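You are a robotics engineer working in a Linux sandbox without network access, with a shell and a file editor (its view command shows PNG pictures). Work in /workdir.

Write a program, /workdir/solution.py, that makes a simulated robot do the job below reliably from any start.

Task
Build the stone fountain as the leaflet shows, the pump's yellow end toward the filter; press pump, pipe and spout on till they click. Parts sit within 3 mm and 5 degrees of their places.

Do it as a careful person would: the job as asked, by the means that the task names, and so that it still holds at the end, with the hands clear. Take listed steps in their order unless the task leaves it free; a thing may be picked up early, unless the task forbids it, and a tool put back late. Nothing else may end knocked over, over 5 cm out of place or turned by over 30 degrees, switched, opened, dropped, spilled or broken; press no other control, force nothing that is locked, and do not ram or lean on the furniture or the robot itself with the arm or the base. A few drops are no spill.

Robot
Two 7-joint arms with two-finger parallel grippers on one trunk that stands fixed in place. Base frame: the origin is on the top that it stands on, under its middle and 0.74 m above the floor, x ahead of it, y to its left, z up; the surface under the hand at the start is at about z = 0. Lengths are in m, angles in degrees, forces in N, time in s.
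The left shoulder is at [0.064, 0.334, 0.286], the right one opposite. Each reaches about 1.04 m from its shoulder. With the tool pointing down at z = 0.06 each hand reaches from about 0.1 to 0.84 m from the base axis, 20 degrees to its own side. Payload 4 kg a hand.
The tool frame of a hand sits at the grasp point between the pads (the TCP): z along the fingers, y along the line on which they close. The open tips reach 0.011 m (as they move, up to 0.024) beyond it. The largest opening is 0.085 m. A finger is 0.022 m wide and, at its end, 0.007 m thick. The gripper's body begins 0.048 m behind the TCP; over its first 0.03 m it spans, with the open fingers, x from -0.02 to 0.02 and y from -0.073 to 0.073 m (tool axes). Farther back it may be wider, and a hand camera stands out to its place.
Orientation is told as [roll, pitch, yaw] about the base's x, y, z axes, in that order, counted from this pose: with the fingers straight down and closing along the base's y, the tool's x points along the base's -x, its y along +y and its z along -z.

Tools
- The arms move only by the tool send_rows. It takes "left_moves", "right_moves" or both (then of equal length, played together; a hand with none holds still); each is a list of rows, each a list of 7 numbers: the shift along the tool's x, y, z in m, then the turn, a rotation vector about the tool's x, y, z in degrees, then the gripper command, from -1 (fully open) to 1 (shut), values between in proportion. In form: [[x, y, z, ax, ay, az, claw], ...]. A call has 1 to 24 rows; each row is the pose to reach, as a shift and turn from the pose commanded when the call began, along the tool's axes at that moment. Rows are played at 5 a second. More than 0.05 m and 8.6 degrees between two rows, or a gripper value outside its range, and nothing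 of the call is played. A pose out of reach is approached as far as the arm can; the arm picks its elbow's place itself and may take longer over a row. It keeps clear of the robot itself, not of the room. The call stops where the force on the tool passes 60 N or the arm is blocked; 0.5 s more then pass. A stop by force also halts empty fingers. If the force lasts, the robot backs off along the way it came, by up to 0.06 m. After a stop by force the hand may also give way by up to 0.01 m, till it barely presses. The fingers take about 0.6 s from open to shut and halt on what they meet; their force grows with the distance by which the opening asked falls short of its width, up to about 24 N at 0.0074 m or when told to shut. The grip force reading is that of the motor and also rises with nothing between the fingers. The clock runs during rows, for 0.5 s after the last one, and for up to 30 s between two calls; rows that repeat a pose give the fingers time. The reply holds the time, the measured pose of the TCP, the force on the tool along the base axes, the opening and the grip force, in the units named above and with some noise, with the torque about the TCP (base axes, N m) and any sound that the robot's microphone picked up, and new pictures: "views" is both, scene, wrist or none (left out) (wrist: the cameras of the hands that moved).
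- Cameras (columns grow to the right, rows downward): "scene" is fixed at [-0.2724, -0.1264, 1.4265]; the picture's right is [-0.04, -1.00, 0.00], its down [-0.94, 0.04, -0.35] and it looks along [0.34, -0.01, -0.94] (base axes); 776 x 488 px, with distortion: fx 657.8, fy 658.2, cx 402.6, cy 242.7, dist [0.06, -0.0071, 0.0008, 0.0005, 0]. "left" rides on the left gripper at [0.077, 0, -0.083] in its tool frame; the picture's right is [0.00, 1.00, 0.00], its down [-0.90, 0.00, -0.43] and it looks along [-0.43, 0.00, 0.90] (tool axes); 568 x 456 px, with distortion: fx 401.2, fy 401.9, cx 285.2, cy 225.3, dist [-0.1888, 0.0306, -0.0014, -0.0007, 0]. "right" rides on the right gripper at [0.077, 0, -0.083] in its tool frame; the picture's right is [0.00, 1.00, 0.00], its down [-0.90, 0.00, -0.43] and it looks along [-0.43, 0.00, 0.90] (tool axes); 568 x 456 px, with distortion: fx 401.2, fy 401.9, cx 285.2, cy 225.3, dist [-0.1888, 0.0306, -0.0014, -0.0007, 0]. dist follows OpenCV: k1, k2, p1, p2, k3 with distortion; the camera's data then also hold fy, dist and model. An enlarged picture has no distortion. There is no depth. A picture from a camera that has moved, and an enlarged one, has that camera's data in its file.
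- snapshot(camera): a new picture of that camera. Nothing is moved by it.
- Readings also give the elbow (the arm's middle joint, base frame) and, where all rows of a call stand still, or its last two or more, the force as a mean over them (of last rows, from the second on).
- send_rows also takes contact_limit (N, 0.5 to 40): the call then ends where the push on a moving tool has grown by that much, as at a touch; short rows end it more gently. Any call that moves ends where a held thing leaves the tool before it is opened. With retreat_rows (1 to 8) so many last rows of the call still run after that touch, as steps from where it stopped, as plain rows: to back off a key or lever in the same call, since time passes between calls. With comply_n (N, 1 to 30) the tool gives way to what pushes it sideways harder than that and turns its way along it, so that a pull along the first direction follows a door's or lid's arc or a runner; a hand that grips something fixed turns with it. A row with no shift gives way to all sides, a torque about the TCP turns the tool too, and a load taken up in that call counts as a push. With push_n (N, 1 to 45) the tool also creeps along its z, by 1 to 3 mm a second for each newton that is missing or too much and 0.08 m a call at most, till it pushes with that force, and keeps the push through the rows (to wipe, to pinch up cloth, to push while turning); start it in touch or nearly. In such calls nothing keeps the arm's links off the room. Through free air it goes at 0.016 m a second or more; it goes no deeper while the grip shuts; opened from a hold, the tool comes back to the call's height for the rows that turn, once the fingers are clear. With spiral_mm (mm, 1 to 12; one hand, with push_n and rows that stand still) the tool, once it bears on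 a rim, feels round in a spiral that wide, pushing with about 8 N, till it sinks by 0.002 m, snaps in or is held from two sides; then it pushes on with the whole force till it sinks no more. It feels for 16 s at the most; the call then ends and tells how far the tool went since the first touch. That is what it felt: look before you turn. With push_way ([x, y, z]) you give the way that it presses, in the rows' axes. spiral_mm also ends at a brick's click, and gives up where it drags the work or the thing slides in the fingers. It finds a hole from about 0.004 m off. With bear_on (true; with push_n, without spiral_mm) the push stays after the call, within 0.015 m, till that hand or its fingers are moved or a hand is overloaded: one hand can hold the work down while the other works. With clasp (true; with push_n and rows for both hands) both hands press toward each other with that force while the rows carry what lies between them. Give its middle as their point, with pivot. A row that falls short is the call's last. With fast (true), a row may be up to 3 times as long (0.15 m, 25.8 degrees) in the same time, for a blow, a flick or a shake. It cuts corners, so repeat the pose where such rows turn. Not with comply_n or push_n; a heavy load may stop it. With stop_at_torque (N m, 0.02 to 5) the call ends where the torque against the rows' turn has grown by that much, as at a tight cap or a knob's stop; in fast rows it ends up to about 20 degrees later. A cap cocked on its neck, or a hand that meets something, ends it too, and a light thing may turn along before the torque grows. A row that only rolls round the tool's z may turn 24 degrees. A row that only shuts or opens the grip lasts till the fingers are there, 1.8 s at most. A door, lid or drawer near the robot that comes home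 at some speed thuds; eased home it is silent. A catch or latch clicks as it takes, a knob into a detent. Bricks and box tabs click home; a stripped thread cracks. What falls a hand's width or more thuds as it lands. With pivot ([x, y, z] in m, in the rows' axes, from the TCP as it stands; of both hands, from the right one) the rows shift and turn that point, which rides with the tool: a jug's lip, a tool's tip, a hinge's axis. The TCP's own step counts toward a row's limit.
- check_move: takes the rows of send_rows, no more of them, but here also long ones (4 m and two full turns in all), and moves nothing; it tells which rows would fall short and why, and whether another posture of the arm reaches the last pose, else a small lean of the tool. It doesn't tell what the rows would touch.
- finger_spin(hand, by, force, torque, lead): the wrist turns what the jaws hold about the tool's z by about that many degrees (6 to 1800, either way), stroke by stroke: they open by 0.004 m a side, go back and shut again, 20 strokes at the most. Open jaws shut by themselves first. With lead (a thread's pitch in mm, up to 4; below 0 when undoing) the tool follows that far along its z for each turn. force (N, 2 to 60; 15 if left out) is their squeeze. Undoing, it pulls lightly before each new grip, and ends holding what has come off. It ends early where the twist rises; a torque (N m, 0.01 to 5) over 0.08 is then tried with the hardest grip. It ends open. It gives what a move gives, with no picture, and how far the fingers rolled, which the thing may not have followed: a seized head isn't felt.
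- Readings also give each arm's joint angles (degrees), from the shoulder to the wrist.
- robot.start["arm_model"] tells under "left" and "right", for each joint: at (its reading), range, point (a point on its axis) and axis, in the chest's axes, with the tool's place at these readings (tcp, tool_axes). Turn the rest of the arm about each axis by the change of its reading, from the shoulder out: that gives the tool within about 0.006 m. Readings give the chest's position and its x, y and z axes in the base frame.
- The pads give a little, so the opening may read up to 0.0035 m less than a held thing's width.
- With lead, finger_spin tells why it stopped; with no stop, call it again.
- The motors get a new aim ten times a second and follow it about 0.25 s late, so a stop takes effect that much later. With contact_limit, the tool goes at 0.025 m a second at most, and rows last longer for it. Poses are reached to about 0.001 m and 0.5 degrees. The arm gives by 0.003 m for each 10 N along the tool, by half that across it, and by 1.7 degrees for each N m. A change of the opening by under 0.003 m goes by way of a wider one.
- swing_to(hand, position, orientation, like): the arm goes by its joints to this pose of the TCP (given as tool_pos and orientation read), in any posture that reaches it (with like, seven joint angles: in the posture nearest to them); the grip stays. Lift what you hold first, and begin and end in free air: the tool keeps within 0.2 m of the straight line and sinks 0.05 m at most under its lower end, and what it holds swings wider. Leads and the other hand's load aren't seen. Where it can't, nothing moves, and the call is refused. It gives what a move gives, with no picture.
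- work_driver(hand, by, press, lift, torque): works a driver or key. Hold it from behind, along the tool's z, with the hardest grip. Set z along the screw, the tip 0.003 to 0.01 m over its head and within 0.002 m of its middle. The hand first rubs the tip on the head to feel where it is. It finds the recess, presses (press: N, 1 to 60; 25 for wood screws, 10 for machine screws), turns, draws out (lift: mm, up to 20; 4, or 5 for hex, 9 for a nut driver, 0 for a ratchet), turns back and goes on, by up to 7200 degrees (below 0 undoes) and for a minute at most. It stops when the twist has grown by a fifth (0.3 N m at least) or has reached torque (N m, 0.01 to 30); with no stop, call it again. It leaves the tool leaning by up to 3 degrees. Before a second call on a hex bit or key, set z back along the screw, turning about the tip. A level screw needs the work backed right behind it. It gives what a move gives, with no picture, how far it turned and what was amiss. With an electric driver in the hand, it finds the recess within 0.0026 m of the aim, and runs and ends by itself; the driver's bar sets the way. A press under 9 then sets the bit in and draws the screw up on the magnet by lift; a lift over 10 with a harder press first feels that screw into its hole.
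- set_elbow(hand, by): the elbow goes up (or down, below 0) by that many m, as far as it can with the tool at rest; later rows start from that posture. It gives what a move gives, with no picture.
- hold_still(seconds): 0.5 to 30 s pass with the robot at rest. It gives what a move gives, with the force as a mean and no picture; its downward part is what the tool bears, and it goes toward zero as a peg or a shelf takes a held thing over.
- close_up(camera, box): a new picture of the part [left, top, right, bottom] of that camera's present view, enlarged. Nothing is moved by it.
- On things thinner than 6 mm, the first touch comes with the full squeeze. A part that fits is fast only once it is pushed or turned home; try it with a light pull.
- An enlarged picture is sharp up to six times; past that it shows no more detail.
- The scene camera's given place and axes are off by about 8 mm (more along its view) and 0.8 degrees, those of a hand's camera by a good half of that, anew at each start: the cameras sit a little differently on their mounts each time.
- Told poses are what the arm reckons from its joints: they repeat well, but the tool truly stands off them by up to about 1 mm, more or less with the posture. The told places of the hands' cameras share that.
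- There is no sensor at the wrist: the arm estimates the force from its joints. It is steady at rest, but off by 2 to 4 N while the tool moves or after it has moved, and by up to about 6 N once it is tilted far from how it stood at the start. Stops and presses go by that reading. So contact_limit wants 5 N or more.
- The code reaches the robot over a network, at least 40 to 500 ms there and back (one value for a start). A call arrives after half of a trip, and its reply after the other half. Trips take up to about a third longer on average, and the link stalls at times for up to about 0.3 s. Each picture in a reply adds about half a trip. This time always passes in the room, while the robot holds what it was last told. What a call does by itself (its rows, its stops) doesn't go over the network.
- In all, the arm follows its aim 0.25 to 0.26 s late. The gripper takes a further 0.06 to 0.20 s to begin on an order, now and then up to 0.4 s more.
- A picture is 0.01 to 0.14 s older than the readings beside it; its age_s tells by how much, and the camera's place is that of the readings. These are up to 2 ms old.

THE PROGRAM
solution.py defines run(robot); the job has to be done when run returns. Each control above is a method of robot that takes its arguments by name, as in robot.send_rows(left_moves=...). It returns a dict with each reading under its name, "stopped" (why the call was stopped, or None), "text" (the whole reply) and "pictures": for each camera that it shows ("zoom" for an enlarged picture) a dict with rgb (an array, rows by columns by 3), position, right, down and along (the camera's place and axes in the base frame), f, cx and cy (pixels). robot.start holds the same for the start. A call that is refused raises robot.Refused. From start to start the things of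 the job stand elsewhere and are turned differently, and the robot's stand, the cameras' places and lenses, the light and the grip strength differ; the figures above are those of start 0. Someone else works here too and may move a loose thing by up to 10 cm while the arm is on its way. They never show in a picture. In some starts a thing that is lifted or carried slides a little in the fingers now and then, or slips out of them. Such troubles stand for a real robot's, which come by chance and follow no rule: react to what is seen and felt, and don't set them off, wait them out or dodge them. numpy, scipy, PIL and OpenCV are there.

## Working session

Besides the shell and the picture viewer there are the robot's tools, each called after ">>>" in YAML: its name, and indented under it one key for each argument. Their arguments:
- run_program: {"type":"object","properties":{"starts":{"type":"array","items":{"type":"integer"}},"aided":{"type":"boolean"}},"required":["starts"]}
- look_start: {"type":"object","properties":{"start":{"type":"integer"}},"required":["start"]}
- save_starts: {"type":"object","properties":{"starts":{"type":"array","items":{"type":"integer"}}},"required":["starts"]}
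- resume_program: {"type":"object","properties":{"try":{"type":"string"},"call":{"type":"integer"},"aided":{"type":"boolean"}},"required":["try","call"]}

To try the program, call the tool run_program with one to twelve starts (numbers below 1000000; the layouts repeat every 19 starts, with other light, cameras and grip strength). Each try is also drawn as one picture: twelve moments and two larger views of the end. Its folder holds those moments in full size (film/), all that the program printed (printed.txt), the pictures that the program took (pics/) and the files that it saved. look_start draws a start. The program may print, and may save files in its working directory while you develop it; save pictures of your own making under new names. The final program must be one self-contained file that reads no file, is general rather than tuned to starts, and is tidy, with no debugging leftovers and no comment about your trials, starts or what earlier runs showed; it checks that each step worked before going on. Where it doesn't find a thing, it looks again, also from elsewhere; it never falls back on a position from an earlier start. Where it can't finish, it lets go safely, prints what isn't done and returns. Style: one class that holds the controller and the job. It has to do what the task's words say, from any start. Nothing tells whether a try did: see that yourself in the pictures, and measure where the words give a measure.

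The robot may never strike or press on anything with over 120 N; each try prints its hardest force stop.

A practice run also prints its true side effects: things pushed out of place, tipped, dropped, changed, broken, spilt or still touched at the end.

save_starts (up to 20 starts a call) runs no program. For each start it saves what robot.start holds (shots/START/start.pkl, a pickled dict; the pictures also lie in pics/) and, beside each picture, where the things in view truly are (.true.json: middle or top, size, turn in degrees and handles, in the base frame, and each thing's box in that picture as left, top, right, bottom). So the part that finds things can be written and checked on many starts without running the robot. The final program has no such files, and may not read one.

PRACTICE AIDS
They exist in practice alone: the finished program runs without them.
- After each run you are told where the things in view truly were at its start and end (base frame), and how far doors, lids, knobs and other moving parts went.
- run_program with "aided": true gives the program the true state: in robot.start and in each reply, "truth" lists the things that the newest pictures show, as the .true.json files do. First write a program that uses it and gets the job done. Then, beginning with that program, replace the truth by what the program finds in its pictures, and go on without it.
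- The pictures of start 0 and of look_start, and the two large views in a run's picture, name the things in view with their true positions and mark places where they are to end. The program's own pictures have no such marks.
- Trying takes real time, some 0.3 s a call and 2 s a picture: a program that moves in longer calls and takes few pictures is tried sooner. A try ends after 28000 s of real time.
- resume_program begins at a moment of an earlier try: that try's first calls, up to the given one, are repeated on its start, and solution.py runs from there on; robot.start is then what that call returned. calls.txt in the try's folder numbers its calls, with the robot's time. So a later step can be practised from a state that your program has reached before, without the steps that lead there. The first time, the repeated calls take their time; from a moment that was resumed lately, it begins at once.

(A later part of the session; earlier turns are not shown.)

```bash
cd /workdir; ls; wc -l dev/p/*; cat dev/p/1_geometry.py dev/p/2_things.py dev/p/3_arms.py
```

```text
__pycache__
dev
lg.sh
mk.sh
mkd.sh
mont.py
pics
pm.py
runs
shots
show.py
solution.py
start0
sub.py
   95 dev/p/1_geometry.py
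  169 dev/p/2_things.py
  170 dev/p/3_arms.py
  173 dev/p/4_pictures.py
  193 dev/p/5_find.py
  227 dev/p/6_motion.py
  283 dev/p/7_look.py
  449 dev/p/8_job.py
 1759 total
"""Builds the stone fountain: pump, filter, pipe, cover, four stones and spout, in the leaflet's order.

Things are found by their colour and measured by laying their shapes on the edges in the pictures.
Each part and its seat are measured with the camera of the hand that fits it.
Poses are 4 x 4 matrices in metres, shapes are written in millimetres, angles in degrees.
"""
from functools import partial
from itertools import product
from types import SimpleNamespace

import cv2
import numpy as np
from numpy.linalg import inv, norm
from scipy import ndimage
from scipy.spatial import ConvexHull
from scipy.spatial.transform import Rotation

X, Y, Z = np.eye(3)
TOOL_DOWN = np.diag([-1.0, 1.0, -1.0])


# Poses

def turn(axis, degrees):
    """Rotation matrices about one axis, for one angle or an array of angles."""
    k = np.cross(np.eye(3), axis)
    a = np.radians(np.asarray(degrees, float))[..., None, None]
    return np.eye(3) + np.sin(a) * k + (1 - np.cos(a)) * (k @ k)


def pose(place=(0, 0, 0), axes=np.eye(3)):
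    result = np.eye(4)
    result[:3, :3], result[:3, 3] = axes, place
    return result


def up(height):
    return pose(height * Z)


def shifted(frames, shifts):
    result = frames.copy()
    result[..., :3, 3] += shifts
    return result


def yaws(angles):
    return np.array([pose(axes=turn(Z, angle)) for angle in angles])


def level(frame):
    """The upright pose with the same place and heading."""
    return pose(frame[:3, 3], turn(Z, np.degrees(np.arctan2(frame[1, 0] - frame[0, 1], frame[0, 0] + frame[1, 1]))))


def nudge(change):
    """The pose for a shift (three numbers) and a rotation vector (three numbers, radians)."""
    return pose(change[:3], Rotation.from_rotvec(change[3:]).as_matrix())


def apply(frame, points):
    """Points moved by one pose, or by each of a stack of poses."""
    shift = frame[..., None, :3, 3] if frame.ndim > 2 else frame[:3, 3]
    return np.asarray(points, float) @ np.swapaxes(frame[..., :3, :3], -1, -2) + shift


def unit(vectors):
    return vectors / np.maximum(norm(vectors, axis=-1, keepdims=True), 1e-12)


def shortfall(values, wanted):
    """A cost that grows from 0 to 1 as values fall from the wanted one to nothing."""
    return np.maximum(1 - values / wanted, 0) ** 2


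def cheapest(costs, count):
    """Indices of the lowest finite costs."""
    return np.argsort(costs)[:min(count, np.isfinite(costs).sum())]


def righting(directions):
    """The least rotations that turn these directions straight up."""
    return Rotation.from_rotvec(unit(np.cross(directions, Z)) * np.arccos(directions[..., 2:].clip(-1, 1))).as_matrix()


def apart(first, second):
    """Distance and angle between poses."""
    cosine = ((first[..., :3, :3] * second[..., :3, :3]).sum((-1, -2)) - 1) / 2
    return norm(first[..., :3, 3] - second[..., :3, 3], axis=-1), np.degrees(np.arccos(np.clip(cosine, -1, 1)))


def tilt(frame):
    return np.degrees(np.arccos(np.clip(frame[..., 2, 2], -1, 1)))


# Shapes: lists of convex pieces

def solid(points, edges=True):
    """A convex piece that is in the way of hands and sight; with edges, its outline is looked for."""
    hull = ConvexHull(np.asarray(points, float) / 1000)
    return SimpleNamespace(points=hull.points[hull.vertices], planes=np.unique(hull.equations.round(6), axis=0), edges=edges)


def contour(points):
    """A mere outline that is seen from above, such as the mouth of a hole."""
    return SimpleNamespace(points=np.asarray(points, float) / 1000, planes=None, edges=True)


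def rings(*profile, sides=48):
    """Points of a turned shape, from (radius, height) pairs."""
    return np.vstack([turn(Z, np.arange(sides) * 360 / sides) @ [radius, 0, height] for radius, height in profile])


def block(low, high, bevel=0.0):
    """Points of a box with rounded edges."""
    ways = np.array([way for way in product(range(3), repeat=3) if max(way) == 2])
    corner = np.subtract(high, low) / 2 - bevel + bevel * unit(ways)
    return (np.add(low, high) / 2 + np.array(list(product((-1, 1), repeat=3)))[:, None] * corner).reshape(-1, 3)


def basin_shape():
    shape = [contour(rings((108, 30), (110, 55), (110, 60.4), (107.9, 64), sides=72)), solid(rings((100, 0), (100, 13.5)), False)]
    section = np.array([(88, 0, 14), (103, 0, 14), (111, 0, 64), (96, 0, 64)])
    for angle in range(0, 360, 20):
        shape.append(solid(np.vstack([section @ turn(Z, angle), section @ turn(Z, angle + 20)]), False))
    for near, far, top in ((-26.8, 26.8, 22), (27.9, 55.3, 26)):
        walls = (near, -21.8, near + 3, 21.8), (far - 3, -21.8, far, 21.8), (near, -21.8, far, -18.8), (near, 18.8, far, 21.8)
        shape += [solid(block((x0, y0, 14), (x1, y1, top))) for x0, y0, x1, y1 in walls]
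    return shape


def cover_shape():
    holes = np.vstack([rings((58, 4), sides=12), rings((78, 4), sides=18)])
    return [solid(rings((96, 0), (96, 4), sides=96)), solid(rings((16, 4), (16, 19)), False), contour(rings((16, 19))),
            contour(rings((6.7, 19)))] + [contour(hole + rings((2, 0), sides=16)) for hole in holes]


def stone_shape(half_length, half_width, height, bevel, waves):
    """A bevelled oval with a hole; waves gives the cosine and sine terms of its uneven radius, in per cent."""
    angles = np.radians(np.arange(0, 360, 7.5))
    radius = 1 + sum(c * np.cos(k * angles) + s * np.sin(k * angles) for k, (c, s) in enumerate(waves, 1)) / 100
    edge = rings((1, 0)) * radius[:, None] * [half_length, half_width, 0]
    levels = (0.88, 0), (1, bevel), (1, height - bevel), (0.88, height)
    return [solid(np.vstack([edge * scale + z * Z for scale, z in levels])), contour(rings((6.9, height - 0.5)))]


# Colours: ranges of log(red / green), log(blue / green) and log(green), counted from the table's own

TABLE = (-0.12, -0.045, -1.1), (0.07, 0.09, 0.5)
TEAL = (-0.6, -0.3, -1.5), (0.03, -0.045, 0.8)
DARK = (0.1, -0.45, -3.0), (0.45, -0.04, -0.1)
PALE = (0.06, -0.42, -0.7), (0.45, -0.08, 2.0)
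PAPER = (0.12, -0.42, -0.25), (0.45, -0.1, 2.0)
RED = (0.5, -0.8, -1.8), (1.4, -0.25, 0.5)
GREEN = (-0.15, -1.1, -1.2), (0.3, -0.36, 0.8)
COPPER = (0.38, -1.5, -2.5), (1.6, -0.25, 1.2)
OLIVE = (0.0, -1.2, -2.5), (0.4, -0.2, 0.3)  # copper that mirrors the basin
WOOD = (0.33, -1.1, -1.0), (0.75, -0.42, 0.8)
YELLOW = (0.15, -2.5, -1.5), (0.8, -0.45, 1.0)

PLAY = 0.014   # how much wider than a part the fingers open beside it


def thing(shape, *colours, alike=1, **more):
    """A thing with its foot at the origin; it looks the same in `alike` turns about its upright axis."""
    points = np.vstack([piece.points for piece in shape])
    solids = [piece.points for piece in shape if piece.planes is not None]
    random = np.random.default_rng(0)
    sizes = np.array([ConvexHull(corners).area for corners in solids])
    inside = np.array([random.dirichlet([0.4] * 3) @ random.choice(solids[k], 3)
                       for k in random.choice(len(solids), 90, p=sizes / sizes.sum())])
    return SimpleNamespace(shape=shape, colours=colours, alike=alike, points=points, hull=points[ConvexHull(points).vertices],
                           inside=inside, middle=(points.min(0) + points.max(0)) / 2, round=alike > 6, **more)


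def hold(point, width, sink, across=Y, cost=0):
    """The fingers close on a point where a part is `width` wide, and reach `sink` further down; across None is any way round."""
    return SimpleNamespace(point=np.divide(point, 1000), width=width / 1000, gape=width / 1000 + PLAY, sink=sink / 1000,
                           across=across, cost=cost)


def nip(place):
    """The same hold with the very tips of fingers that barely open, for where there is little room."""
    return SimpleNamespace(**{**vars(place), 'gape': place.width + 0.006, 'sink': 0.0021, 'cost': place.cost + 10})


def part(shape, *colours, onto, seat, entry, holds, leans, lying=(), tipped=(), yaw=0, heavy=False, **more):
    """A thing that is built in.

    It ends at `seat`, turned by `yaw`, in the frame of the thing `onto`, and is guided over the last `entry` mm.
    `leans` are the least, the best and the greatest lean of the hand that puts it in.
    `lying` are the turns (axis, angle) in which it comes to rest when it has fallen over.
    `tipped` are the angles at which it can be stood on an edge, so that it lies down when it is let go.
    """
    return thing(shape, *colours, onto=onto, seat=pose(np.divide(seat, 1000), turn(Z, yaw)), entry=entry / 1000, holds=holds,
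                 leans=leans, attitudes=[np.eye(3)] + [turn(*each) for each in lying], squeeze=0.008 if heavy else 0.004,
                 tipped=[turn(Y, side * angle) for angle in tipped for side in (1, -1)], **{'clicks': False, 'reversible': False, **more})


def stone(shape, colour, height, yaw, leans, *holds):
    return part(shape, colour, onto='pipe', seat=(0, 0, height), entry=119 - height, yaw=yaw, holds=holds, leans=leans,
                lying=[(Y, 180)], tipped=[65], heavy=True)


SIDES = [(X, 90), (X, -90), (Y, 90), (Y, -90)]
PARTS = {
    'pump': part([solid(block((-23, -18, 0), (20, 18, 31), 3)), solid(block((18, -18, 0), (23, 18, 31), 2.4)),
                  solid(rings((4.5, 30), (4.5, 40), (3.5, 41), sides=24))], DARK, YELLOW,
                 onto='basin', seat=(0, 0, 14), entry=8, leans=(-20, 22, 45), lying=SIDES + [(X, 180)], clicks=True,
                 holds=[hold((0, 0, 22), 36, 11), hold((0, 0, 24), 46, 9, X, 3), hold((0, 0, 20.5), 41, 8, Z, 8)]),
    'filter': part([solid(block((-10, -18, 0), (10, 18, 32), 1.5))], PALE, alike=2,
                   onto='basin', seat=(41.6, 0, 14), entry=12, leans=(-20, 22, 45), lying=SIDES, reversible=True,
                   holds=[hold((0, 0, 25), 36, 10), hold((0, 0, 20), 20, 10, X, 3), hold((0, 0, 16), 32, 10, Z, 6)]),
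    'pipe': part([solid(rings((5.85, 0), (5.85, 119))), contour(rings((4.7, 119)))], COPPER, OLIVE, alike=24,
                 onto='pump', seat=(0, 0, 31), entry=10, leans=(-50, 15, 35), lying=SIDES[2:], tipped=(125, 100, 80, 55),
                 holds=[hold((0, 0, height), 12, 13, None, cost) for height, cost in ((107, 0), (72, 3), (47, 4), (12, 3))],
                 clicks=True, reversible=True),
    'cover': part(cover_shape(), DARK, alike=6,
                  onto='pipe', seat=(0, 0, 7), entry=112, holds=[hold((0, 0, 14), 32, 8, None)], leans=(27, 36, 48), heavy=True),
    'black stone': stone(stone_shape(53.05, 28.9, 23, 6.9, [(-0.64, -2.3), (0, -0.29), (-0.44, -1.48), (-2.33, 0.1), (1.06, 0.59)]),
                         DARK, 26, 0, (27, 36, 48), hold((4, 0, 12), 57, 9)),
    'red stone': stone(stone_shape(43.7, 26.55, 21.3, 5.5, [(0.23, -0.66), (0, 0.35), (0.03, -1.79), (-2.49, -0.12), (-0.71, 1.49)]),
                       RED, 49, 25, (17, 30, 50), hold((0, 0, 11), 52, 8)),
    'green stone': stone(stone_shape(34.55, 23.75, 19.7, 5.1, [(0.53, -1.01), (0, 0.13), (2.92, -0.13), (-2.21, 0), (0.29, -0.29)]),
                         GREEN, 70.3, -20, (0, 25, 50), hold((-3, 0, 11), 46.6, 8), hold((1, 0, 11), 67.6, 8, X, 10)),
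    'white stone': stone(stone_shape(26.55, 20.3, 18, 5.2, [(0.13, 0.37), (0, 0.14), (1.77, 2.11), (-2.32, 0), (0.83, -0.2)]),
                         PALE, 90, 10, (0, 25, 50), hold((0, 0, 10), 39.7, 7), hold((0.7, 0, 10), 52, 7, X, 7)),
    'spout': part([solid(rings((8.5, 0), (8.5, 15))), solid(rings((8.5, 13), (13.3, 17.2), (14.5, 23.2))), contour(rings((13, 23.2)))],
                  COPPER, alike=24, onto='pipe', seat=(0, 0, 109), entry=10, leans=(-30, 15, 45), clicks=True,
                  lying=[(Y, 72), (Y, -72), (Y, 180)], holds=[hold((0, 0, 21), 29, 11, None), hold((0, 0, 7), 17, 3, None, 3)]),
}
STONES = [name for name in PARTS if 'stone' in name]
BOARD = np.array([(-210, -94.5, 0), (210, -94.5, 0), (210, 53.5, 267), (-210, 53.5, 267)])
THINGS = {
    'basin': thing(basin_shape(), TEAL),
    'stand': thing([solid(rings((30, 0), (30, 12))), solid(rings((4.5, 12), (4.5, 30)), False)], WOOD, alike=24),
    **PARTS,
    'leaflet': thing([contour(BOARD), solid(np.vstack([BOARD - 3 * Y, BOARD * [1, 0, 1] + 97 * Y]) * 1.02, False)]),
}
FOOT = thing([solid(rings((47, 0), (47, 150), sides=16), False)])
ROOM = {
    'left foot': FOOT,
    'right foot': FOOT,
    'wall': thing([solid(block((0, -1500, 0), (300, 1500, 1500)), False)]),
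    'side': thing([solid(block((-100, -500, 0), (1000, 0, 1000)), False)]),
    'unseen': thing([solid(block((150, -900, 0), (900, 900, 200)), False), solid(block((480, -900, 0), (900, 900, 265)), False)]),
    'mast': thing([solid(rings((50, 0), (50, 50), (42, 88), sides=16), False), solid(block((-120, -26, 88), (72, 26, 104)), False),
                   solid(block((-300, -20, 100), (15, 20, 800)), False), solid(block((-300, -120, 650), (-30, 120, 900)), False)]),
}
THINGS.update(ROOM)


def clearance(shape, centres, radii):
    """How far balls are from a shape, up to 0.05 m."""
    result, radii = np.full(centres.shape[:-1], 0.05), np.broadcast_to(radii, centres.shape[:-1])
    solids = [piece for piece in shape if piece.planes is not None]
    corners = np.vstack([piece.points for piece in solids])
    near = np.maximum(corners.min(0) - centres, centres - corners.max(0)).max(-1) < radii + 0.05
    centres = centres[near]
    distance = np.min([(centres @ piece.planes[:, :3].T + piece.planes[:, 3]).max(1) for piece in solids], 0)
    result[near] = np.minimum(distance - radii[near], 0.05)
    return result


# Arms and hands

OPEN = 0.085
HOVER = 0.07   # the height above a grip from which a hand looks and comes down
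ANY_LEAN = -45, 15, 70
FINGER_BALLS = 16   # so many of a hand's balls are the fingers'
# Joint angles in which a hand's camera overlooks its own side, the middle, the near edge and the outer edge of the table.
LOOKOUTS = np.array([(-28.0, -25, 0, 100, -15, 84, 50), (35, -15, 0, 95, 0, 75, 30), (45, -12, 0, 108, 0, 80, 0),
                     (-15, -19, 0, 112, 5, 88, -100)])
PARKED = LOOKOUTS[0]
# Balls round an upright arm: link, height above the table, radius.
ARM_BALLS = [(0, 0.03, 0.05), (0, 0.1, 0.05), (0, 0.18, 0.058), (1, 0.286, 0.08), (1, 0.4, 0.06), (1, 0.5, 0.052),
             (2, 0.6, 0.06), (3, 0.706, 0.08), (3, 0.82, 0.055), (4, 0.915, 0.045), (5, 1.021, 0.068), (5, 1.1, 0.048)]


def tip_reach(width):
    """How far the finger tips reach beyond the tool's point at this opening."""
    return np.sqrt(0.0572 ** 2 - (width / 2 - 0.0059) ** 2) - 0.0329


def hand_balls(width):
    """Balls (x, y, z, radius) round the fingers, the gripper's body and its cameras, in the tool's frame."""
    tip, half = 1000 * tip_reach(width), 500 * width
    finger = [(side * x, y, z, radius) for side in (-1, 1) for x, y, z, radius in ((7, 3.5, 4, 4), (7, 4, 13, 4.5), (4, 7, 24, 8.5))]
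    finger += [(0, 11, 37, 14), (0, 15, 52, 18)]
    balls = [(x, side * (half + y), tip - z, radius) for side in (-1, 1) for x, y, z, radius in finger]
    balls += [(0, y, -75, 18) for y in (-55, 55)] + [(0, y, -69, 21) for y in (-22, 0, 22)]
    balls += [(0, 0, -115, 40), (0, 0, -160, 43), (60, 0, -115, 12)]
    fittings = (82, 10, -95, 22), (55, 28, -155, 24), (-48, 16, -110, 16), (-48, 16, -132, 16)
    balls += [(x, side * y, z, radius) for side in (-1, 1) for x, y, z, radius in fittings]
    return np.array(balls) / 1000


def finger_shape(width):
    tip, half = 1000 * tip_reach(width), 500 * width
    finger = [block((-12, half, tip - 40), (12, half + 14, tip + 1)), block((-18, half + 2, tip - 75), (18, half + 32, tip - 26))]
    return [solid(points * [1, side, 1], False) for points in finger for side in (-1, 1)]


def pad_shape():
    """The rubber pads of the open fingers."""
    corner = rings((5, 0), sides=24)[:, [0, 2, 1]]
    face = np.vstack([corner + [-5.93, 0, 5.9], corner + [5.93, 0, 5.9], [(-10.93, 0, -26.5), (10.93, 0, -26.5)]])
    return [solid(np.vstack([face + side * 42.72 * Y, face + side * 44.23 * Y])) for side in (-1, 1)]


def lean_of(tool):
    """How far the fingers lean from straight down toward the camera's side."""
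    return np.degrees(np.arctan2(tool[..., 2, 0], -tool[..., 2, 2]))


def awkwardness(tools, leans):
    """The cost of holding the hand in these poses, given its least, best and greatest lean."""
    (least, best, most), lean, roll = leans, lean_of(tools), np.abs(tools[..., 2, 1])
    excess = np.abs(lean - lean.clip(least, most))
    cost = 2 * ((lean - best) / np.where(lean > best, most - best, best - least)) ** 2 + excess / 2 + 8 * roll
    return np.where((excess < 15) & (roll < 0.72), cost, np.inf)


def grips(item, place, frame):
    """Tool poses that take a part by one of its holds, where it lies, and touch it nowhere else."""
    point, points, tip, found = apply(frame, place.point), apply(frame, item.points), tip_reach(place.width), []
    sink = min(place.sink, point[2] - points[:, 2].min() - 0.0022)
    ways = turn(Z, np.arange(0, 360, 15)) @ Y if place.across is None else np.array([place.across, -place.across])
    for closing, lean in product(ways @ frame[:3, :3].T, range(-41, 72, 7)) if sink > 0.002 else ():
        down = unit(closing * closing[2] - Z)
        axes = np.column_stack([np.cross(closing, down), closing, down]) @ turn(Y, lean)
        sine, cosine = np.sin(np.radians(lean)), np.cos(np.radians(lean))
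        aside = -0.007 * sine
        depth = min(0.005 + (sink - 0.005 - (0.006 - abs(aside)) * abs(sine)) / cosine, 0.016)
        tool = pose(point - axes @ [aside, 0, tip - depth], axes)
        x, y, z = ((points - tool[:3, 3]) @ axes).T
        if not ((np.abs(x) < 0.011) & (z < tip - 0.002) & (np.abs(y) > place.width / 2 + 0.002) | (np.abs(x) < 0.026) & (z < -0.043)).any():
            found.append(tool)
    return np.reshape(found, (-1, 4, 4))


def link_frames(arm, joints):
    """How each of the seven links has moved from the upright posture: (postures, 7, 4, 4)."""
    joints = np.atleast_2d(joints)
    frames, frame = [], np.eye(4)
    for k in range(7):
        step = np.tile(np.eye(4), (len(joints), 1, 1))
        step[:, :3, :3] = turn(arm.axes[k], joints[:, k])
        step[:, :3, 3] = arm.points[k] - step[:, :3, :3] @ arm.points[k]
        frame = frame @ step
        frames.append(frame)
    return np.stack(frames, 1)


def tool_poses(arm, joints):
    return link_frames(arm, joints)[:, 6] @ arm.tool


def upright_arm(model, chest):
    """The joints' axes and the tool's pose with all joints at zero."""
    arm = SimpleNamespace(axes=unit(np.array(model['axis'])), points=np.add(model['point'], chest), limits=np.array(model['range']))
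    frames = link_frames(arm, -np.array(model['at']))[0]
    arm.tool = frames[6] @ pose(np.add(model['tcp'], chest), Rotation.from_matrix(np.transpose(model['tool_axes'])).as_matrix())
    arm.axes = np.einsum('kij,kj->ki', frames[:, :3, :3], arm.axes)
    arm.points = np.array([apply(frame, point) for frame, point in zip(frames, arm.points)])
    return arm


def joint_room(arm, joints):
    return np.minimum(joints - arm.limits[:, 0], arm.limits[:, 1] - joints).min(-1)


def follow(arm, joints, targets, rounds=4):
    """Least joint motion onto the target poses; returns the joints and whether each got there."""
    joints = np.array(joints, float)
    for _ in range(rounds + 1):
        frames = link_frames(arm, joints)
        tool = frames[:, 6] @ arm.tool
        twist = Rotation.from_matrix(targets[..., :3, :3] @ np.swapaxes(tool[:, :3, :3], 1, 2)).as_rotvec()
        miss = np.hstack([targets[..., :3, 3] - tool[:, :3, 3], 0.3 * twist])
        axes = np.einsum('nkij,kj->nki', frames[..., :3, :3], arm.axes)
        points = np.einsum('nkij,kj->nki', frames[..., :3, :3], arm.points) + frames[..., :3, 3]
        rates = np.concatenate([np.cross(axes, tool[:, None, :3, 3] - points), 0.3 * axes], 2)
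        step = rates @ np.linalg.solve(np.swapaxes(rates, 1, 2) @ rates + 1e-4 * np.eye(6), miss[..., None])
        joints += np.clip(np.degrees(step[..., 0]), -12, 12)
    return joints, norm(miss, axis=1) < 0.001


def route(arm, start, goal, lifts, straight, bow):
    """Postures from one to another between which the hand's tilt changes evenly.

    The tool is shifted by `lifts` at the two ends; its curved path is pulled straight by a share and pushed aside by `bow`.
    """
    shares = np.linspace(0, 1, int(np.abs(goal - start).max() / 60) + 2 + (norm(bow) > 0.03))[:, None]
    joints = start + shares * (goal - start)
    tools = tool_poses(arm, joints)
    even = tools[0] + shares[..., None] * (tools[-1] - tools[0])
    tools[:, :3, :3] = righting(np.einsum('nij,nj->ni', tools[:, :3, :3], unit(even[:, 2, :3]))) @ tools[:, :3, :3]
    tools[:, :3, 3] += [straight, straight, 1] * (even - tools)[:, :3, 3] + np.sin(np.pi * shares) * bow
    tools[:, :3, 3] += np.linspace(*lifts, len(shares))
    between = follow(arm, joints, tools, 8)[0].clip(arm.limits[:, 0] + 4, arm.limits[:, 1] - 4)
    return np.array([start, *between[int(not lifts[0].any()):len(between) - int(not lifts[1].any())], goal])


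def postures(arm, targets, swivels=(-50, -25, 0, 25, 50)):
    """Postures inside the joint ranges for many tool poses: (index of the pose, joints)."""
    index = np.repeat(np.arange(len(targets)), len(swivels))
    swivel = np.radians(np.tile(swivels, len(targets)))[:, None]
    upper, fore = arm.points[3, 2] - arm.points[1, 2], arm.points[5, 2] - arm.points[3, 2]
    shoulder = np.append(arm.points[0, :2], arm.points[1, 2])
    reach = apply(targets[index], [[0, 0, arm.points[5, 2] - arm.tool[2, 3]]])[:, 0] - shoulder
    far = norm(reach, axis=1, keepdims=True)
    along = (upper ** 2 - fore ** 2 + far ** 2) / (2 * far)
    side = unit(np.cross(Z, reach))
    outward = np.cross(unit(reach), side) * np.cos(swivel) + side * np.sin(swivel)
    elbow = unit(reach) * along + outward * np.sqrt(np.maximum(upper ** 2 - along ** 2, 0))
    axes, angles = np.eye(3), []
    for direction in (elbow, reach - elbow, targets[index, :3, 2]):
        local = np.einsum('...ji,...j->...i', axes, unit(direction))
        angles += [np.degrees(np.arctan2(local[:, 1], local[:, 0])), np.degrees(np.arccos(np.clip(local[:, 2], -1, 1)))]
        axes = axes @ turn(Z, angles[-2]) @ turn(Y, angles[-1])
    rest = np.swapaxes(axes, 1, 2) @ targets[index, :3, :3] @ arm.tool[:3, :3].T
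    joints = np.stack(angles + [np.degrees(np.arctan2(rest[:, 1, 0], rest[:, 0, 0]))], 1)
    joints = np.vstack([joints, joints * [1, 1, 1, 1, 1, -1, 1] + [0, 0, 0, 0, 180, 0, 180]])
    joints = np.vstack([joints, joints * [1, -1, 1, 1, 1, 1, 1] + [180, 0, 180, 0, 0, 0, 0]])
    joints = ((joints + 180) % 360 - 180) * np.sign(arm.axes.sum(1))
    keep = np.tile(np.abs(along[:, 0]) < upper - 0.002, 4) & (joint_room(arm, joints) > 2) & (np.abs(joints[:, 2]) < 130)
    index, joints = np.tile(index, 4)[keep], joints[keep]
    if len(index):
        joints, there = follow(arm, joints, targets[index], 3)
        index, joints = index[there], joints[there]
    return index, joints
```

```bash
cd /workdir; cat dev/p/4_*.py dev/p/5_*.py
```

```text
# Pictures

def camera_pose(picture):
    axes = np.transpose([picture['right'], picture['down'], picture['along']])
    return pose(picture['position'], Rotation.from_matrix(axes).as_matrix())


def project(view, points):
    local = apply(inv(view.pose), points)
    return local[..., :2] / np.maximum(local[..., 2:], 1e-3) * view.f + view.centre


def ground(view, pixels, height):
    """Where the sight lines through these pixels come down to a height."""
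    rays = np.column_stack([(pixels - view.centre) / view.f, np.ones(len(pixels))]) @ view.pose[:3, :3].T
    return view.pose[:3, 3] + rays * ((height - view.pose[2, 3]) / np.minimum(rays[:, 2], -0.05))[:, None]


def crosses(planes, eye, points, beyond=False):
    """Whether the sight lines from the eye to the points (or on past them) cut a convex piece."""
    slope = (points - eye) @ planes[:, :3].T
    at = -(planes[:, :3] @ eye + planes[:, 3]) / np.where(slope == 0, 1e-12, slope)
    enter = np.where(slope < 0, at, 0).max(1)
    leave = np.where(slope >= 0, at, np.inf).min(1)
    return (enter < leave) & (beyond | (enter < 0.995))


def passes(eye, points, centres, radii):
    """For each point and ball, whether the sight line from the eye to the point cuts the ball."""
    rays = points - eye
    share = np.clip(rays @ (centres - eye).T / (rays ** 2).sum(1, keepdims=True), 0, 1)
    return norm(eye + share[..., None] * rays[:, None] - centres, axis=2) < radii


def in_picture(view, points):
    pixels = project(view, points)
    return ((pixels > 3) & (pixels < np.array(view.rgb.shape[1::-1]) - 4)).all(1)


def visible(view, points, own=None):
    """Which points are in the picture and hidden neither by the arms nor by another shape than their own."""
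    eye = view.pose[:3, 3]
    seen = in_picture(view, points) & ~passes(eye, points, *view.balls).any(1)
    for shape, frame in view.hiding:
        if shape is not own:
            corners = apply(frame, np.vstack([piece.points for piece in shape]))
            middle = corners.mean(0, keepdims=True)
            near = seen & passes(eye, points, middle, norm(corners - middle, axis=1).max())[:, 0]
            if near.any():
                lines = apply(inv(frame), eye), apply(inv(frame), points[near])
                seen[near] = ~np.any([crosses(piece.planes, *lines) for piece in shape if piece.planes is not None], 0)
    return seen


def at_points(view, image, points):
    columns, rows = np.rint(project(view, points)).astype(int).T
    return image[rows.clip(0, image.shape[0] - 1), columns.clip(0, image.shape[1] - 1)]


def coloured(view, *colours):
    return np.any([cv2.inRange(view.tint, low, high) for low, high in colours], 0)


def outline(shape, frame, view, count=200):
    """Points on the edges that the view shows of a shape, and their outward normals in the picture."""
    loops = []
    for number, piece in enumerate(shape):
        if piece.edges:
            pixels = project(view, apply(frame, piece.points))
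            order = cv2.convexHull(pixels.astype(np.float32), returnPoints=False)[:, 0]
            order = np.append(order, order[0])
            sides = np.diff(pixels[order], axis=0)
            # Very long sides get fewer points, or they would drown out the ends.
            sides[norm(np.diff(piece.points[order], axis=0), axis=1) > 0.1] *= 0.25
            loops.append((number, piece.points[order], sides, np.append(0, norm(sides, axis=1).cumsum())))
    spacing = np.clip(sum(run[-1] for *_, run in loops) / count, 2, 6)
    found = []
    for number, corners, sides, run in loops:
        at = np.arange(spacing / 2, min(run[-1], 20000), spacing)
        found.append(np.column_stack([*(np.interp(at, run, values) for values in corners.T),
                                      unit(sides[np.searchsorted(run, at) - 1, ::-1] * [1, -1]), np.full(len(at), number)]))
    points, normals, owner = np.hsplit(np.vstack(found), [3, 5])
    owner, camera = owner[:, 0].astype(int), inv(frame) @ view.pose
    outside = points + 0.0007 * normals @ camera[:3, :2].T
    bare = np.array([piece.planes is None for piece in shape])[owner]
    seen = visible(view, apply(frame, outside), shape) & ~(bare & (points[:, 2] > camera[2, 3]))
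    for number, piece in enumerate(shape):
        test = seen & ~bare & (owner != number)
        if piece.planes is not None and test.any():
            seen[test] = ~crosses(piece.planes, camera[:3, 3], outside[test], piece.edges)
    return apply(frame, points[seen]), normals[seen]


def edge_strength(view, pixels, normals, span):
    """Relative contrast across the outline at each offset from -span to span pixels."""
    offsets = np.arange(-span - 1, span + 2)[None, :, None]
    colours = 0
    for side in (-2, 0, 2):
        at = (pixels + side * normals[:, ::-1] * [1, -1])[:, None] + offsets * normals[:, None]
        colours += cv2.remap(view.rgb, at.astype(np.float32), None, cv2.INTER_LINEAR, borderMode=cv2.BORDER_REPLICATE) / 3
    change = (colours[:, 2:] - colours[:, :-2]) / (ndimage.uniform_filter1d(colours[:, 1:-1], 11, axis=1) + 10)
    grey = change.mean(2, keepdims=True)
    return np.sqrt(grey[..., 0] ** 2 + 4 * ((change - grey) ** 2).sum(2))


def peaks(strength, expected, width):
    """For each profile, the offset of the best edge near the expected one, and how clear it is."""
    span = strength.shape[1] // 2
    before, here, after = strength[:, :-2], strength[:, 1:-1], strength[:, 2:]
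    offset = np.arange(1 - span, span) + np.clip(0.5 * (after - before) / np.maximum(2 * here - before - after, 1e-6), -0.5, 0.5)
    clear = np.where((here >= before) & (here > after), here ** 2 / (here ** 2 + 0.15 ** 2), 0)
    best = np.arange(len(here)), (clear * np.exp(-0.5 * ((offset - expected[:, None]) / width) ** 2)).argmax(1)
    return offset[best], clear[best]


def sensitivities(view, points, normals, about):
    """How many pixels each outline point moves outward for each of the six small motions of a frame."""
    local = apply(inv(view.pose), points)
    pull = np.column_stack([normals, -(normals * local[:, :2]).sum(1) / local[:, 2]]) * view.f / local[:, 2:]
    pull = pull @ view.pose[:3, :3].T
    return np.hstack([pull @ about[:3, :3], np.cross(points - about[:3, 3], pull) @ about[:3, :3]])


def coarse_fit(rates, strength, change, width):
    """The motion that lays most of the outline on edges, by ever finer random samples."""
    random = np.random.default_rng(0)
    span, normal = strength.shape[1] // 2, rates.T @ rates / len(rates)
    clear = strength ** 2 / (strength ** 2 + 0.15 ** 2) * (strength == ndimage.maximum_filter1d(strength, 3, axis=1))
    best = change[None]
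    while True:
        scatter = np.linalg.cholesky(inv(3 * normal / width ** 2 + np.eye(6)))
        samples = np.vstack([best, random.choice(best, 1200) + 1.3 * random.normal(size=(1200, 6)) @ scatter.T])
        blur = max(width / 3, 1.2)
        near = np.max([ndimage.maximum_filter1d(clear, 2 * round(k * blur) + 1, axis=1) * np.exp(-k * k / 2)
                       for k in (0, 0.5, 1, 1.5, 2)], 0)
        at = np.rint((samples - change) @ rates.T).astype(int) + span
        score = np.pad(near, ((0, 0), (1, 1)))[np.arange(len(rates)), np.clip(at + 1, 0, 2 * span + 2)].mean(1)
        best = samples[np.argsort(0.004 * (samples ** 2).sum(1) - score)[:25]]
        width /= 2
        if width < 1.5:
            return best[0]


def fit(shape, guess, views, about, spread):
    """Lays a shape on the edges in the views; returns its pose and the share of its outline that was found.

    spread is how far the guess may be off, in mm and degrees, along and about the axes of the frame `about`.
    """
    scale = np.multiply(spread, np.repeat([0.001, np.pi / 180], 3))
    change, local = np.zeros(6), inv(about) @ guess
    for doubt in (1, 0.35, 0, 0, 0):
        centre = about @ nudge(change * scale)
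        edges = [(view, *outline(shape, centre @ local, view)) for view in views]
        edges = [edge for edge in edges if len(edge[1]) > 10]
        if not edges:
            return guess, 0.0
        rates = np.vstack([sensitivities(*edge, pose(centre[:3, 3], about[:3, :3])) for edge in edges]) * scale
        width = doubt * np.sqrt((rates ** 2).sum(1).mean())
        strength = np.vstack([edge_strength(view, project(view, points), normals, int(np.clip(3.5 * width, 8, 120)))
                              for view, points, normals in edges])
        if doubt:
            change = coarse_fit(rates, strength, change, 1.5 * width)
            continue
        step = np.zeros(6)
        for _ in range(4):
            offset, clear = peaks(strength, rates @ step, 1.5)
            weight = clear * np.exp(-0.5 * ((offset - rates @ step) / 1.5) ** 2)
            pull = rates.T * weight * 80 * len(edges) / len(rates)
            step = np.linalg.solve(pull @ rates + np.eye(6), pull @ offset - change)
        change = change + step
    return about @ nudge(change * scale) @ local, weight.mean()


# Finding things

# How far (mm along x, y, z and degrees about them) a thing that rests on the table may be from a guess.
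RESTING = 4, 4, 0.7, 0.3, 0.3, 7


def patches(view, colours):
    """Convex outlines of the picture's patches in these colours."""
    mask = cv2.morphologyEx(coloured(view, *colours).astype(np.uint8), cv2.MORPH_OPEN, np.ones((3, 3)))
    borders = cv2.findContours(cv2.morphologyEx(mask, cv2.MORPH_CLOSE, np.ones((5, 5))), cv2.RETR_EXTERNAL, cv2.CHAIN_APPROX_SIMPLE)[0]
    return [cv2.convexHull(border)[:, 0] for border in borders if cv2.contourArea(border) > 25]


def match_patch(item, view, patch, attitudes, floor):
    """Poses, one for each attitude, of a thing that rests at a height and fills a patch; and how far their outlines miss it."""
    ways = rings((1, 0), sides=16)[:, :2]
    wanted = (patch @ ways.T).max(0)
    frames = np.array([pose(axes=axes) for axes in attitudes])
    frames[:, 2, 3] = floor - apply(frames, item.hull)[..., 2].min(1)
    pixels = np.tile(wanted @ ways / 8, (len(frames), 1))
    for _ in range(3):
        frames[:, :3, 3] = ground(view, pixels, frames[:, 2, 3])
        miss = wanted - (project(view, apply(frames, item.hull)) @ ways.T).max(1)
        pixels += miss @ ways / 8
    return frames, np.abs(miss).mean(1) / wanted.mean()


def in_sight(view, item, frame):
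    return visible(view, apply(frame, item.inside), item.shape).mean() > 0.6


def colour_share(view, item, frame):
    """How much of a thing at this pose shows its own colours, each in its place."""
    points = apply(frame, item.inside)
    if OLIVE in item.colours and abs(frame[2, 2]) > 0.99:
        # Seen from above, the upright pipe mirrors what it stands on, except in its mouth.
        points = apply(frame if frame[2, 2] > 0 else upended(item, frame), item.shape[1].points)
    seen = visible(view, points, item.shape)
    share = (at_points(view, coloured(view, *item.colours), points) & seen).sum() / max(seen.sum(), 10)
    if YELLOW in item.colours:
        yellow = at_points(view, ndimage.binary_dilation(coloured(view, YELLOW)), apply(frame, item.hull * 0.93))
        share *= 1 if item.hull[yellow, 0].sum() > 0 else 0.3
    return share


def measure(item, views, guesses, spread):
    """The pose of a thing near one of the guesses, and how well edges and colours bear it out."""
    fits = [fit(item.shape, guess, views, pose(apply(guess, item.inside).mean(0)), spread) for guess in guesses]
    return best_of((frame, support * min(1, np.mean([colour_share(view, item, frame) for view in views]) / 0.55)) for frame, support in fits)


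def slid(item, known, frame):
    """A known pose, shifted and turned on its support as little as it takes to match a measured one."""
    frames = frame @ like_turns(item)
    axes = level(frames[apart(frames, known)[1].argmin()] @ inv(known))[:3, :3] @ known[:3, :3]
    return pose((*apply(frame, item.middle)[:2], apply(known, item.middle)[2]), axes) @ pose(-item.middle)


def like_turns(item):
    return yaws(np.arange(item.alike) * 360 / item.alike)


def upended(item, frame):
    """The pose in which a part's main body fills the same space the other way up."""
    return frame @ pose(item.shape[0].points[:, 2].max() * Z, turn(Y, 180))


def settled(item, frame):
    """The pose that a part comes to rest in when it is let go just above the table."""
    tops = np.array(item.attitudes)[:, 2] @ frame[:3, :3].T
    frame = pose(frame[:3, 3], righting(tops[tops[:, 2].argmax()]) @ frame[:3, :3])
    return up(-apply(frame, item.hull)[:, 2].min()) @ frame


def handholds(item, frame):
    """Pairs of a part's holds and of the poses that it can be taken to lie in."""
    either_way = item.reversible and not item.clicks and tilt(frame) > 45
    return list(product(item.holds, [frame, upended(item, frame)] if either_way else [frame]))


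def best_of(fits):
    return max(fits, key=lambda each: each[1], default=(None, 0.0))


def half_hidden_turns(name):
    """Turns of a thing that only its finer features tell apart."""
    angles = {'basin': range(0, 360, 15), 'cover': range(0, 60, 10)}.get(name, (0, 180) if THINGS[name].alike == 1 else (0,))
    return yaws(angles)


def look_alikes(name, frame):
    """Poses in which a part's main body fills much the same space as in this one."""
    item = PARTS[name]
    if name in ('pump', 'filter'):
        middle = up(item.shape[0].points[:, 2].max() / 2)
        return [frame @ middle @ pose(axes=axes) @ inv(middle) for axes in Rotation.create_group('O').as_matrix()]
    return [side @ each for side in (frame, upended(item, frame))[:len(item.attitudes)] for each in half_hidden_turns(name)]


def likeness(item, frames, view, image, blur):
    """For many poses, how well the silhouette lies on contrasts and the body on the thing's colour, the image's last channel."""
    def look_up(pixels):
        return cv2.remap(image, pixels.reshape(len(frames), -1, 2).astype(np.float32), None, cv2.INTER_LINEAR,
                         borderMode=cv2.BORDER_REPLICATE)

    pixels = project(view, apply(frames, item.hull[::len(item.hull) // 45]))
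    corners = np.take_along_axis(pixels, (pixels @ rings((1, 0), sides=16)[:, :2].T).argmax(1)[..., None], 1)[:, None]
    sides = np.roll(corners, -1, 2) - corners
    points = corners + np.array([0.1, 0.37, 0.63, 0.9])[:, None, None] * sides
    across = unit(sides[..., ::-1] * [1, -1]) * (blur + 0.5)
    step = look_up(points - across) - look_up(points + across)
    contrast = step[..., :3] ** 2 @ [4, 4, 1]
    weight = np.tile(np.sqrt(norm(sides[:, 0], axis=2)) + 1e-6, 4)
    edge = np.average(contrast / (contrast + 0.2 ** 2) + step[..., 3], 1, weight)
    return (edge + 0.3) * look_up(project(view, apply(frames, item.inside[:30])))[..., 3].mean(1)


def tumbled(item, views, places, free_space):
    """The likeliest poses, in any attitude, of a part whose middle is near one of these places, by ever finer random samples."""
    random, count = np.random.default_rng(0), 9000
    frames = np.tile(np.eye(4), (count, 1, 1))
    frames[:, :3, :3] = turn(Z, random.uniform(0, 360, count)) @ random.choice(item.attitudes, count)
    frames[:, :3, 3] = random.choice(places, count)
    size = norm(item.hull - item.middle, axis=1).mean()
    for scatter, keep in zip(np.geomspace(0.006, 0.0007, 12), np.geomspace(150, 10, 12).astype(int)):
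        brood = np.repeat(frames, max(1500 // len(frames), 1), 0)
        steps = random.normal(0, scatter, (len(brood), 6)) * random.random((len(brood), 1))
        brood[:, :3, 3] += steps[:, :3] * [1, 1, 2]
        brood[:, :3, :3] = Rotation.from_rotvec(2 * steps[:, 3:] / size).as_matrix() @ brood[:, :3, :3]
        score = 0
        for view in views:
            blur = 0.7 * scatter * view.f / norm(view.pose[:3, 3] - places.mean(0))
            image = cv2.GaussianBlur(np.dstack([view.tint, view.hints]).astype(np.float32), (0, 0), blur)
            score += likeness(item, brood @ pose(-item.middle), view, image, blur).reshape(len(frames), -1)
        frames = brood.reshape(len(frames), -1, 4, 4)[np.arange(len(frames)), score.argmax(1)]
        points = apply(frames, item.inside[:12] - item.middle)
        frames = frames[np.argsort(-score.max(1) * (np.minimum(free_space(points), points[..., 2]) > -0.004).mean(1) ** 2)[:keep]]
    return frames @ pose(-item.middle)


def mottling(item, view, frame):
    """The fine pattern on the top face of a stone, as a unit vector."""
    grid = np.mgrid[-0.055:0.055:0.001, -0.03:0.03:0.001]
    points = np.column_stack([grid.reshape(2, -1).T, np.full(grid[0].size, item.hull[:, 2].max())])
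    flat = (clearance(item.shape, points * [1.12, 1.12, 0.99], 0) < 0) & (norm(points[:, :2], axis=1) > 0.009)
    mask = (flat & visible(view, apply(frame, points), item.shape)).reshape(grid[0].shape).astype(float)
    grey = at_points(view, view.tint[..., 2], apply(frame, points)).reshape(mask.shape)
    fine, coarse = (ndimage.gaussian_filter(grey * mask, blur) / (ndimage.gaussian_filter(mask, blur) + 1e-9) for blur in (1, 2))
    return unit(((fine - coarse).clip(-0.03, 0.03) * mask).ravel())


def find_fallen(name, views, guesses, pattern, free_space):
    """The pose and score of a part that lies roughly like one of the guesses; the pattern of its top face tells which side is up."""
    def merit(fitted):
        frame, score = fitted
        corners = apply(frame, item.hull)
        score += 20 * min(free_space(corners).min() + 0.002, corners[:, 2].min() + 0.002, 0)
        if tilt(frame) > 75:
            return score
        return score + (0.04 if pattern is None else max(pattern @ mottling(item, view, frame) for view in views) / 2 - 0.15)

    item, loose = PARTS[name], (2, 2, 3, 5, 5, 4)
    frame, _ = measure(item, views, guesses[:6], loose)
    frame, score = max((measure(item, views, [each], loose) for each in look_alikes(name, frame)), key=merit)
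    if item.reversible and tilt(frame) > 90:
        frame = upended(item, frame)
    if item.round:
        frame = frame @ yaws([np.degrees(np.arctan2(-frame[2, 1], -frame[2, 0]))])[0]
    # It likelier rests on a face than leans on something.
    tops = [top for top in np.array(item.attitudes)[:, 2] @ frame[:3, :3].T if top[2] > 0.5]
    flat = [measure(item, views, [pose(apply(frame, item.middle), righting(top) @ frame[:3, :3]) @ pose(-item.middle)], (3, 3, 4, 0.3, 0.3, 8))
            for top in tops]
    return max([each for each in flat if merit(each) > merit((frame, score)) - 0.04], key=merit, default=(frame, score))


def find_leaflet(views):
    """The pose of the leaflet, whose pale board faces the robot, or None."""
    shares = np.linspace(0.02, 0.98, 25)[:, None]
    slope = unit(BOARD[3] - BOARD[0])
    sides = (BOARD[0], BOARD[1], slope), (BOARD[0], BOARD[3], X), (BOARD[1], BOARD[2], -X)
    inner, outer = (np.vstack([a + shares * (b - a) + offset * inward for a, b, inward in sides]) / 1000 for offset in (6, -7))
    frames = np.array([pose((x, y, 0), turn(Z, yaw)) for x, y, yaw in
                       product(np.arange(0.35, 0.85, 0.008), np.arange(-0.5, 0.3, 0.008), range(-102, -77, 4))])
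    score = 0
    for view in views:
        pale = np.pad(ndimage.binary_closing(coloured(view, PAPER), iterations=2)[1:-1, 1:-1], 1)
        hits = at_points(view, pale, apply(frames, inner).reshape(-1, 3)) & ~at_points(view, pale, apply(frames, outer).reshape(-1, 3))
        hits = (hits & in_picture(view, apply(frames, outer).reshape(-1, 3))).reshape(len(frames), 3, -1).mean(2)
        score = np.maximum(score, hits)
    best = (score[:, 0] * (0.3 + score[:, 1] + score[:, 2])).argmax()
    return frames[best] if score[best, 0] > 0.4 and score[best, 1:].max() > 0.2 else None
```

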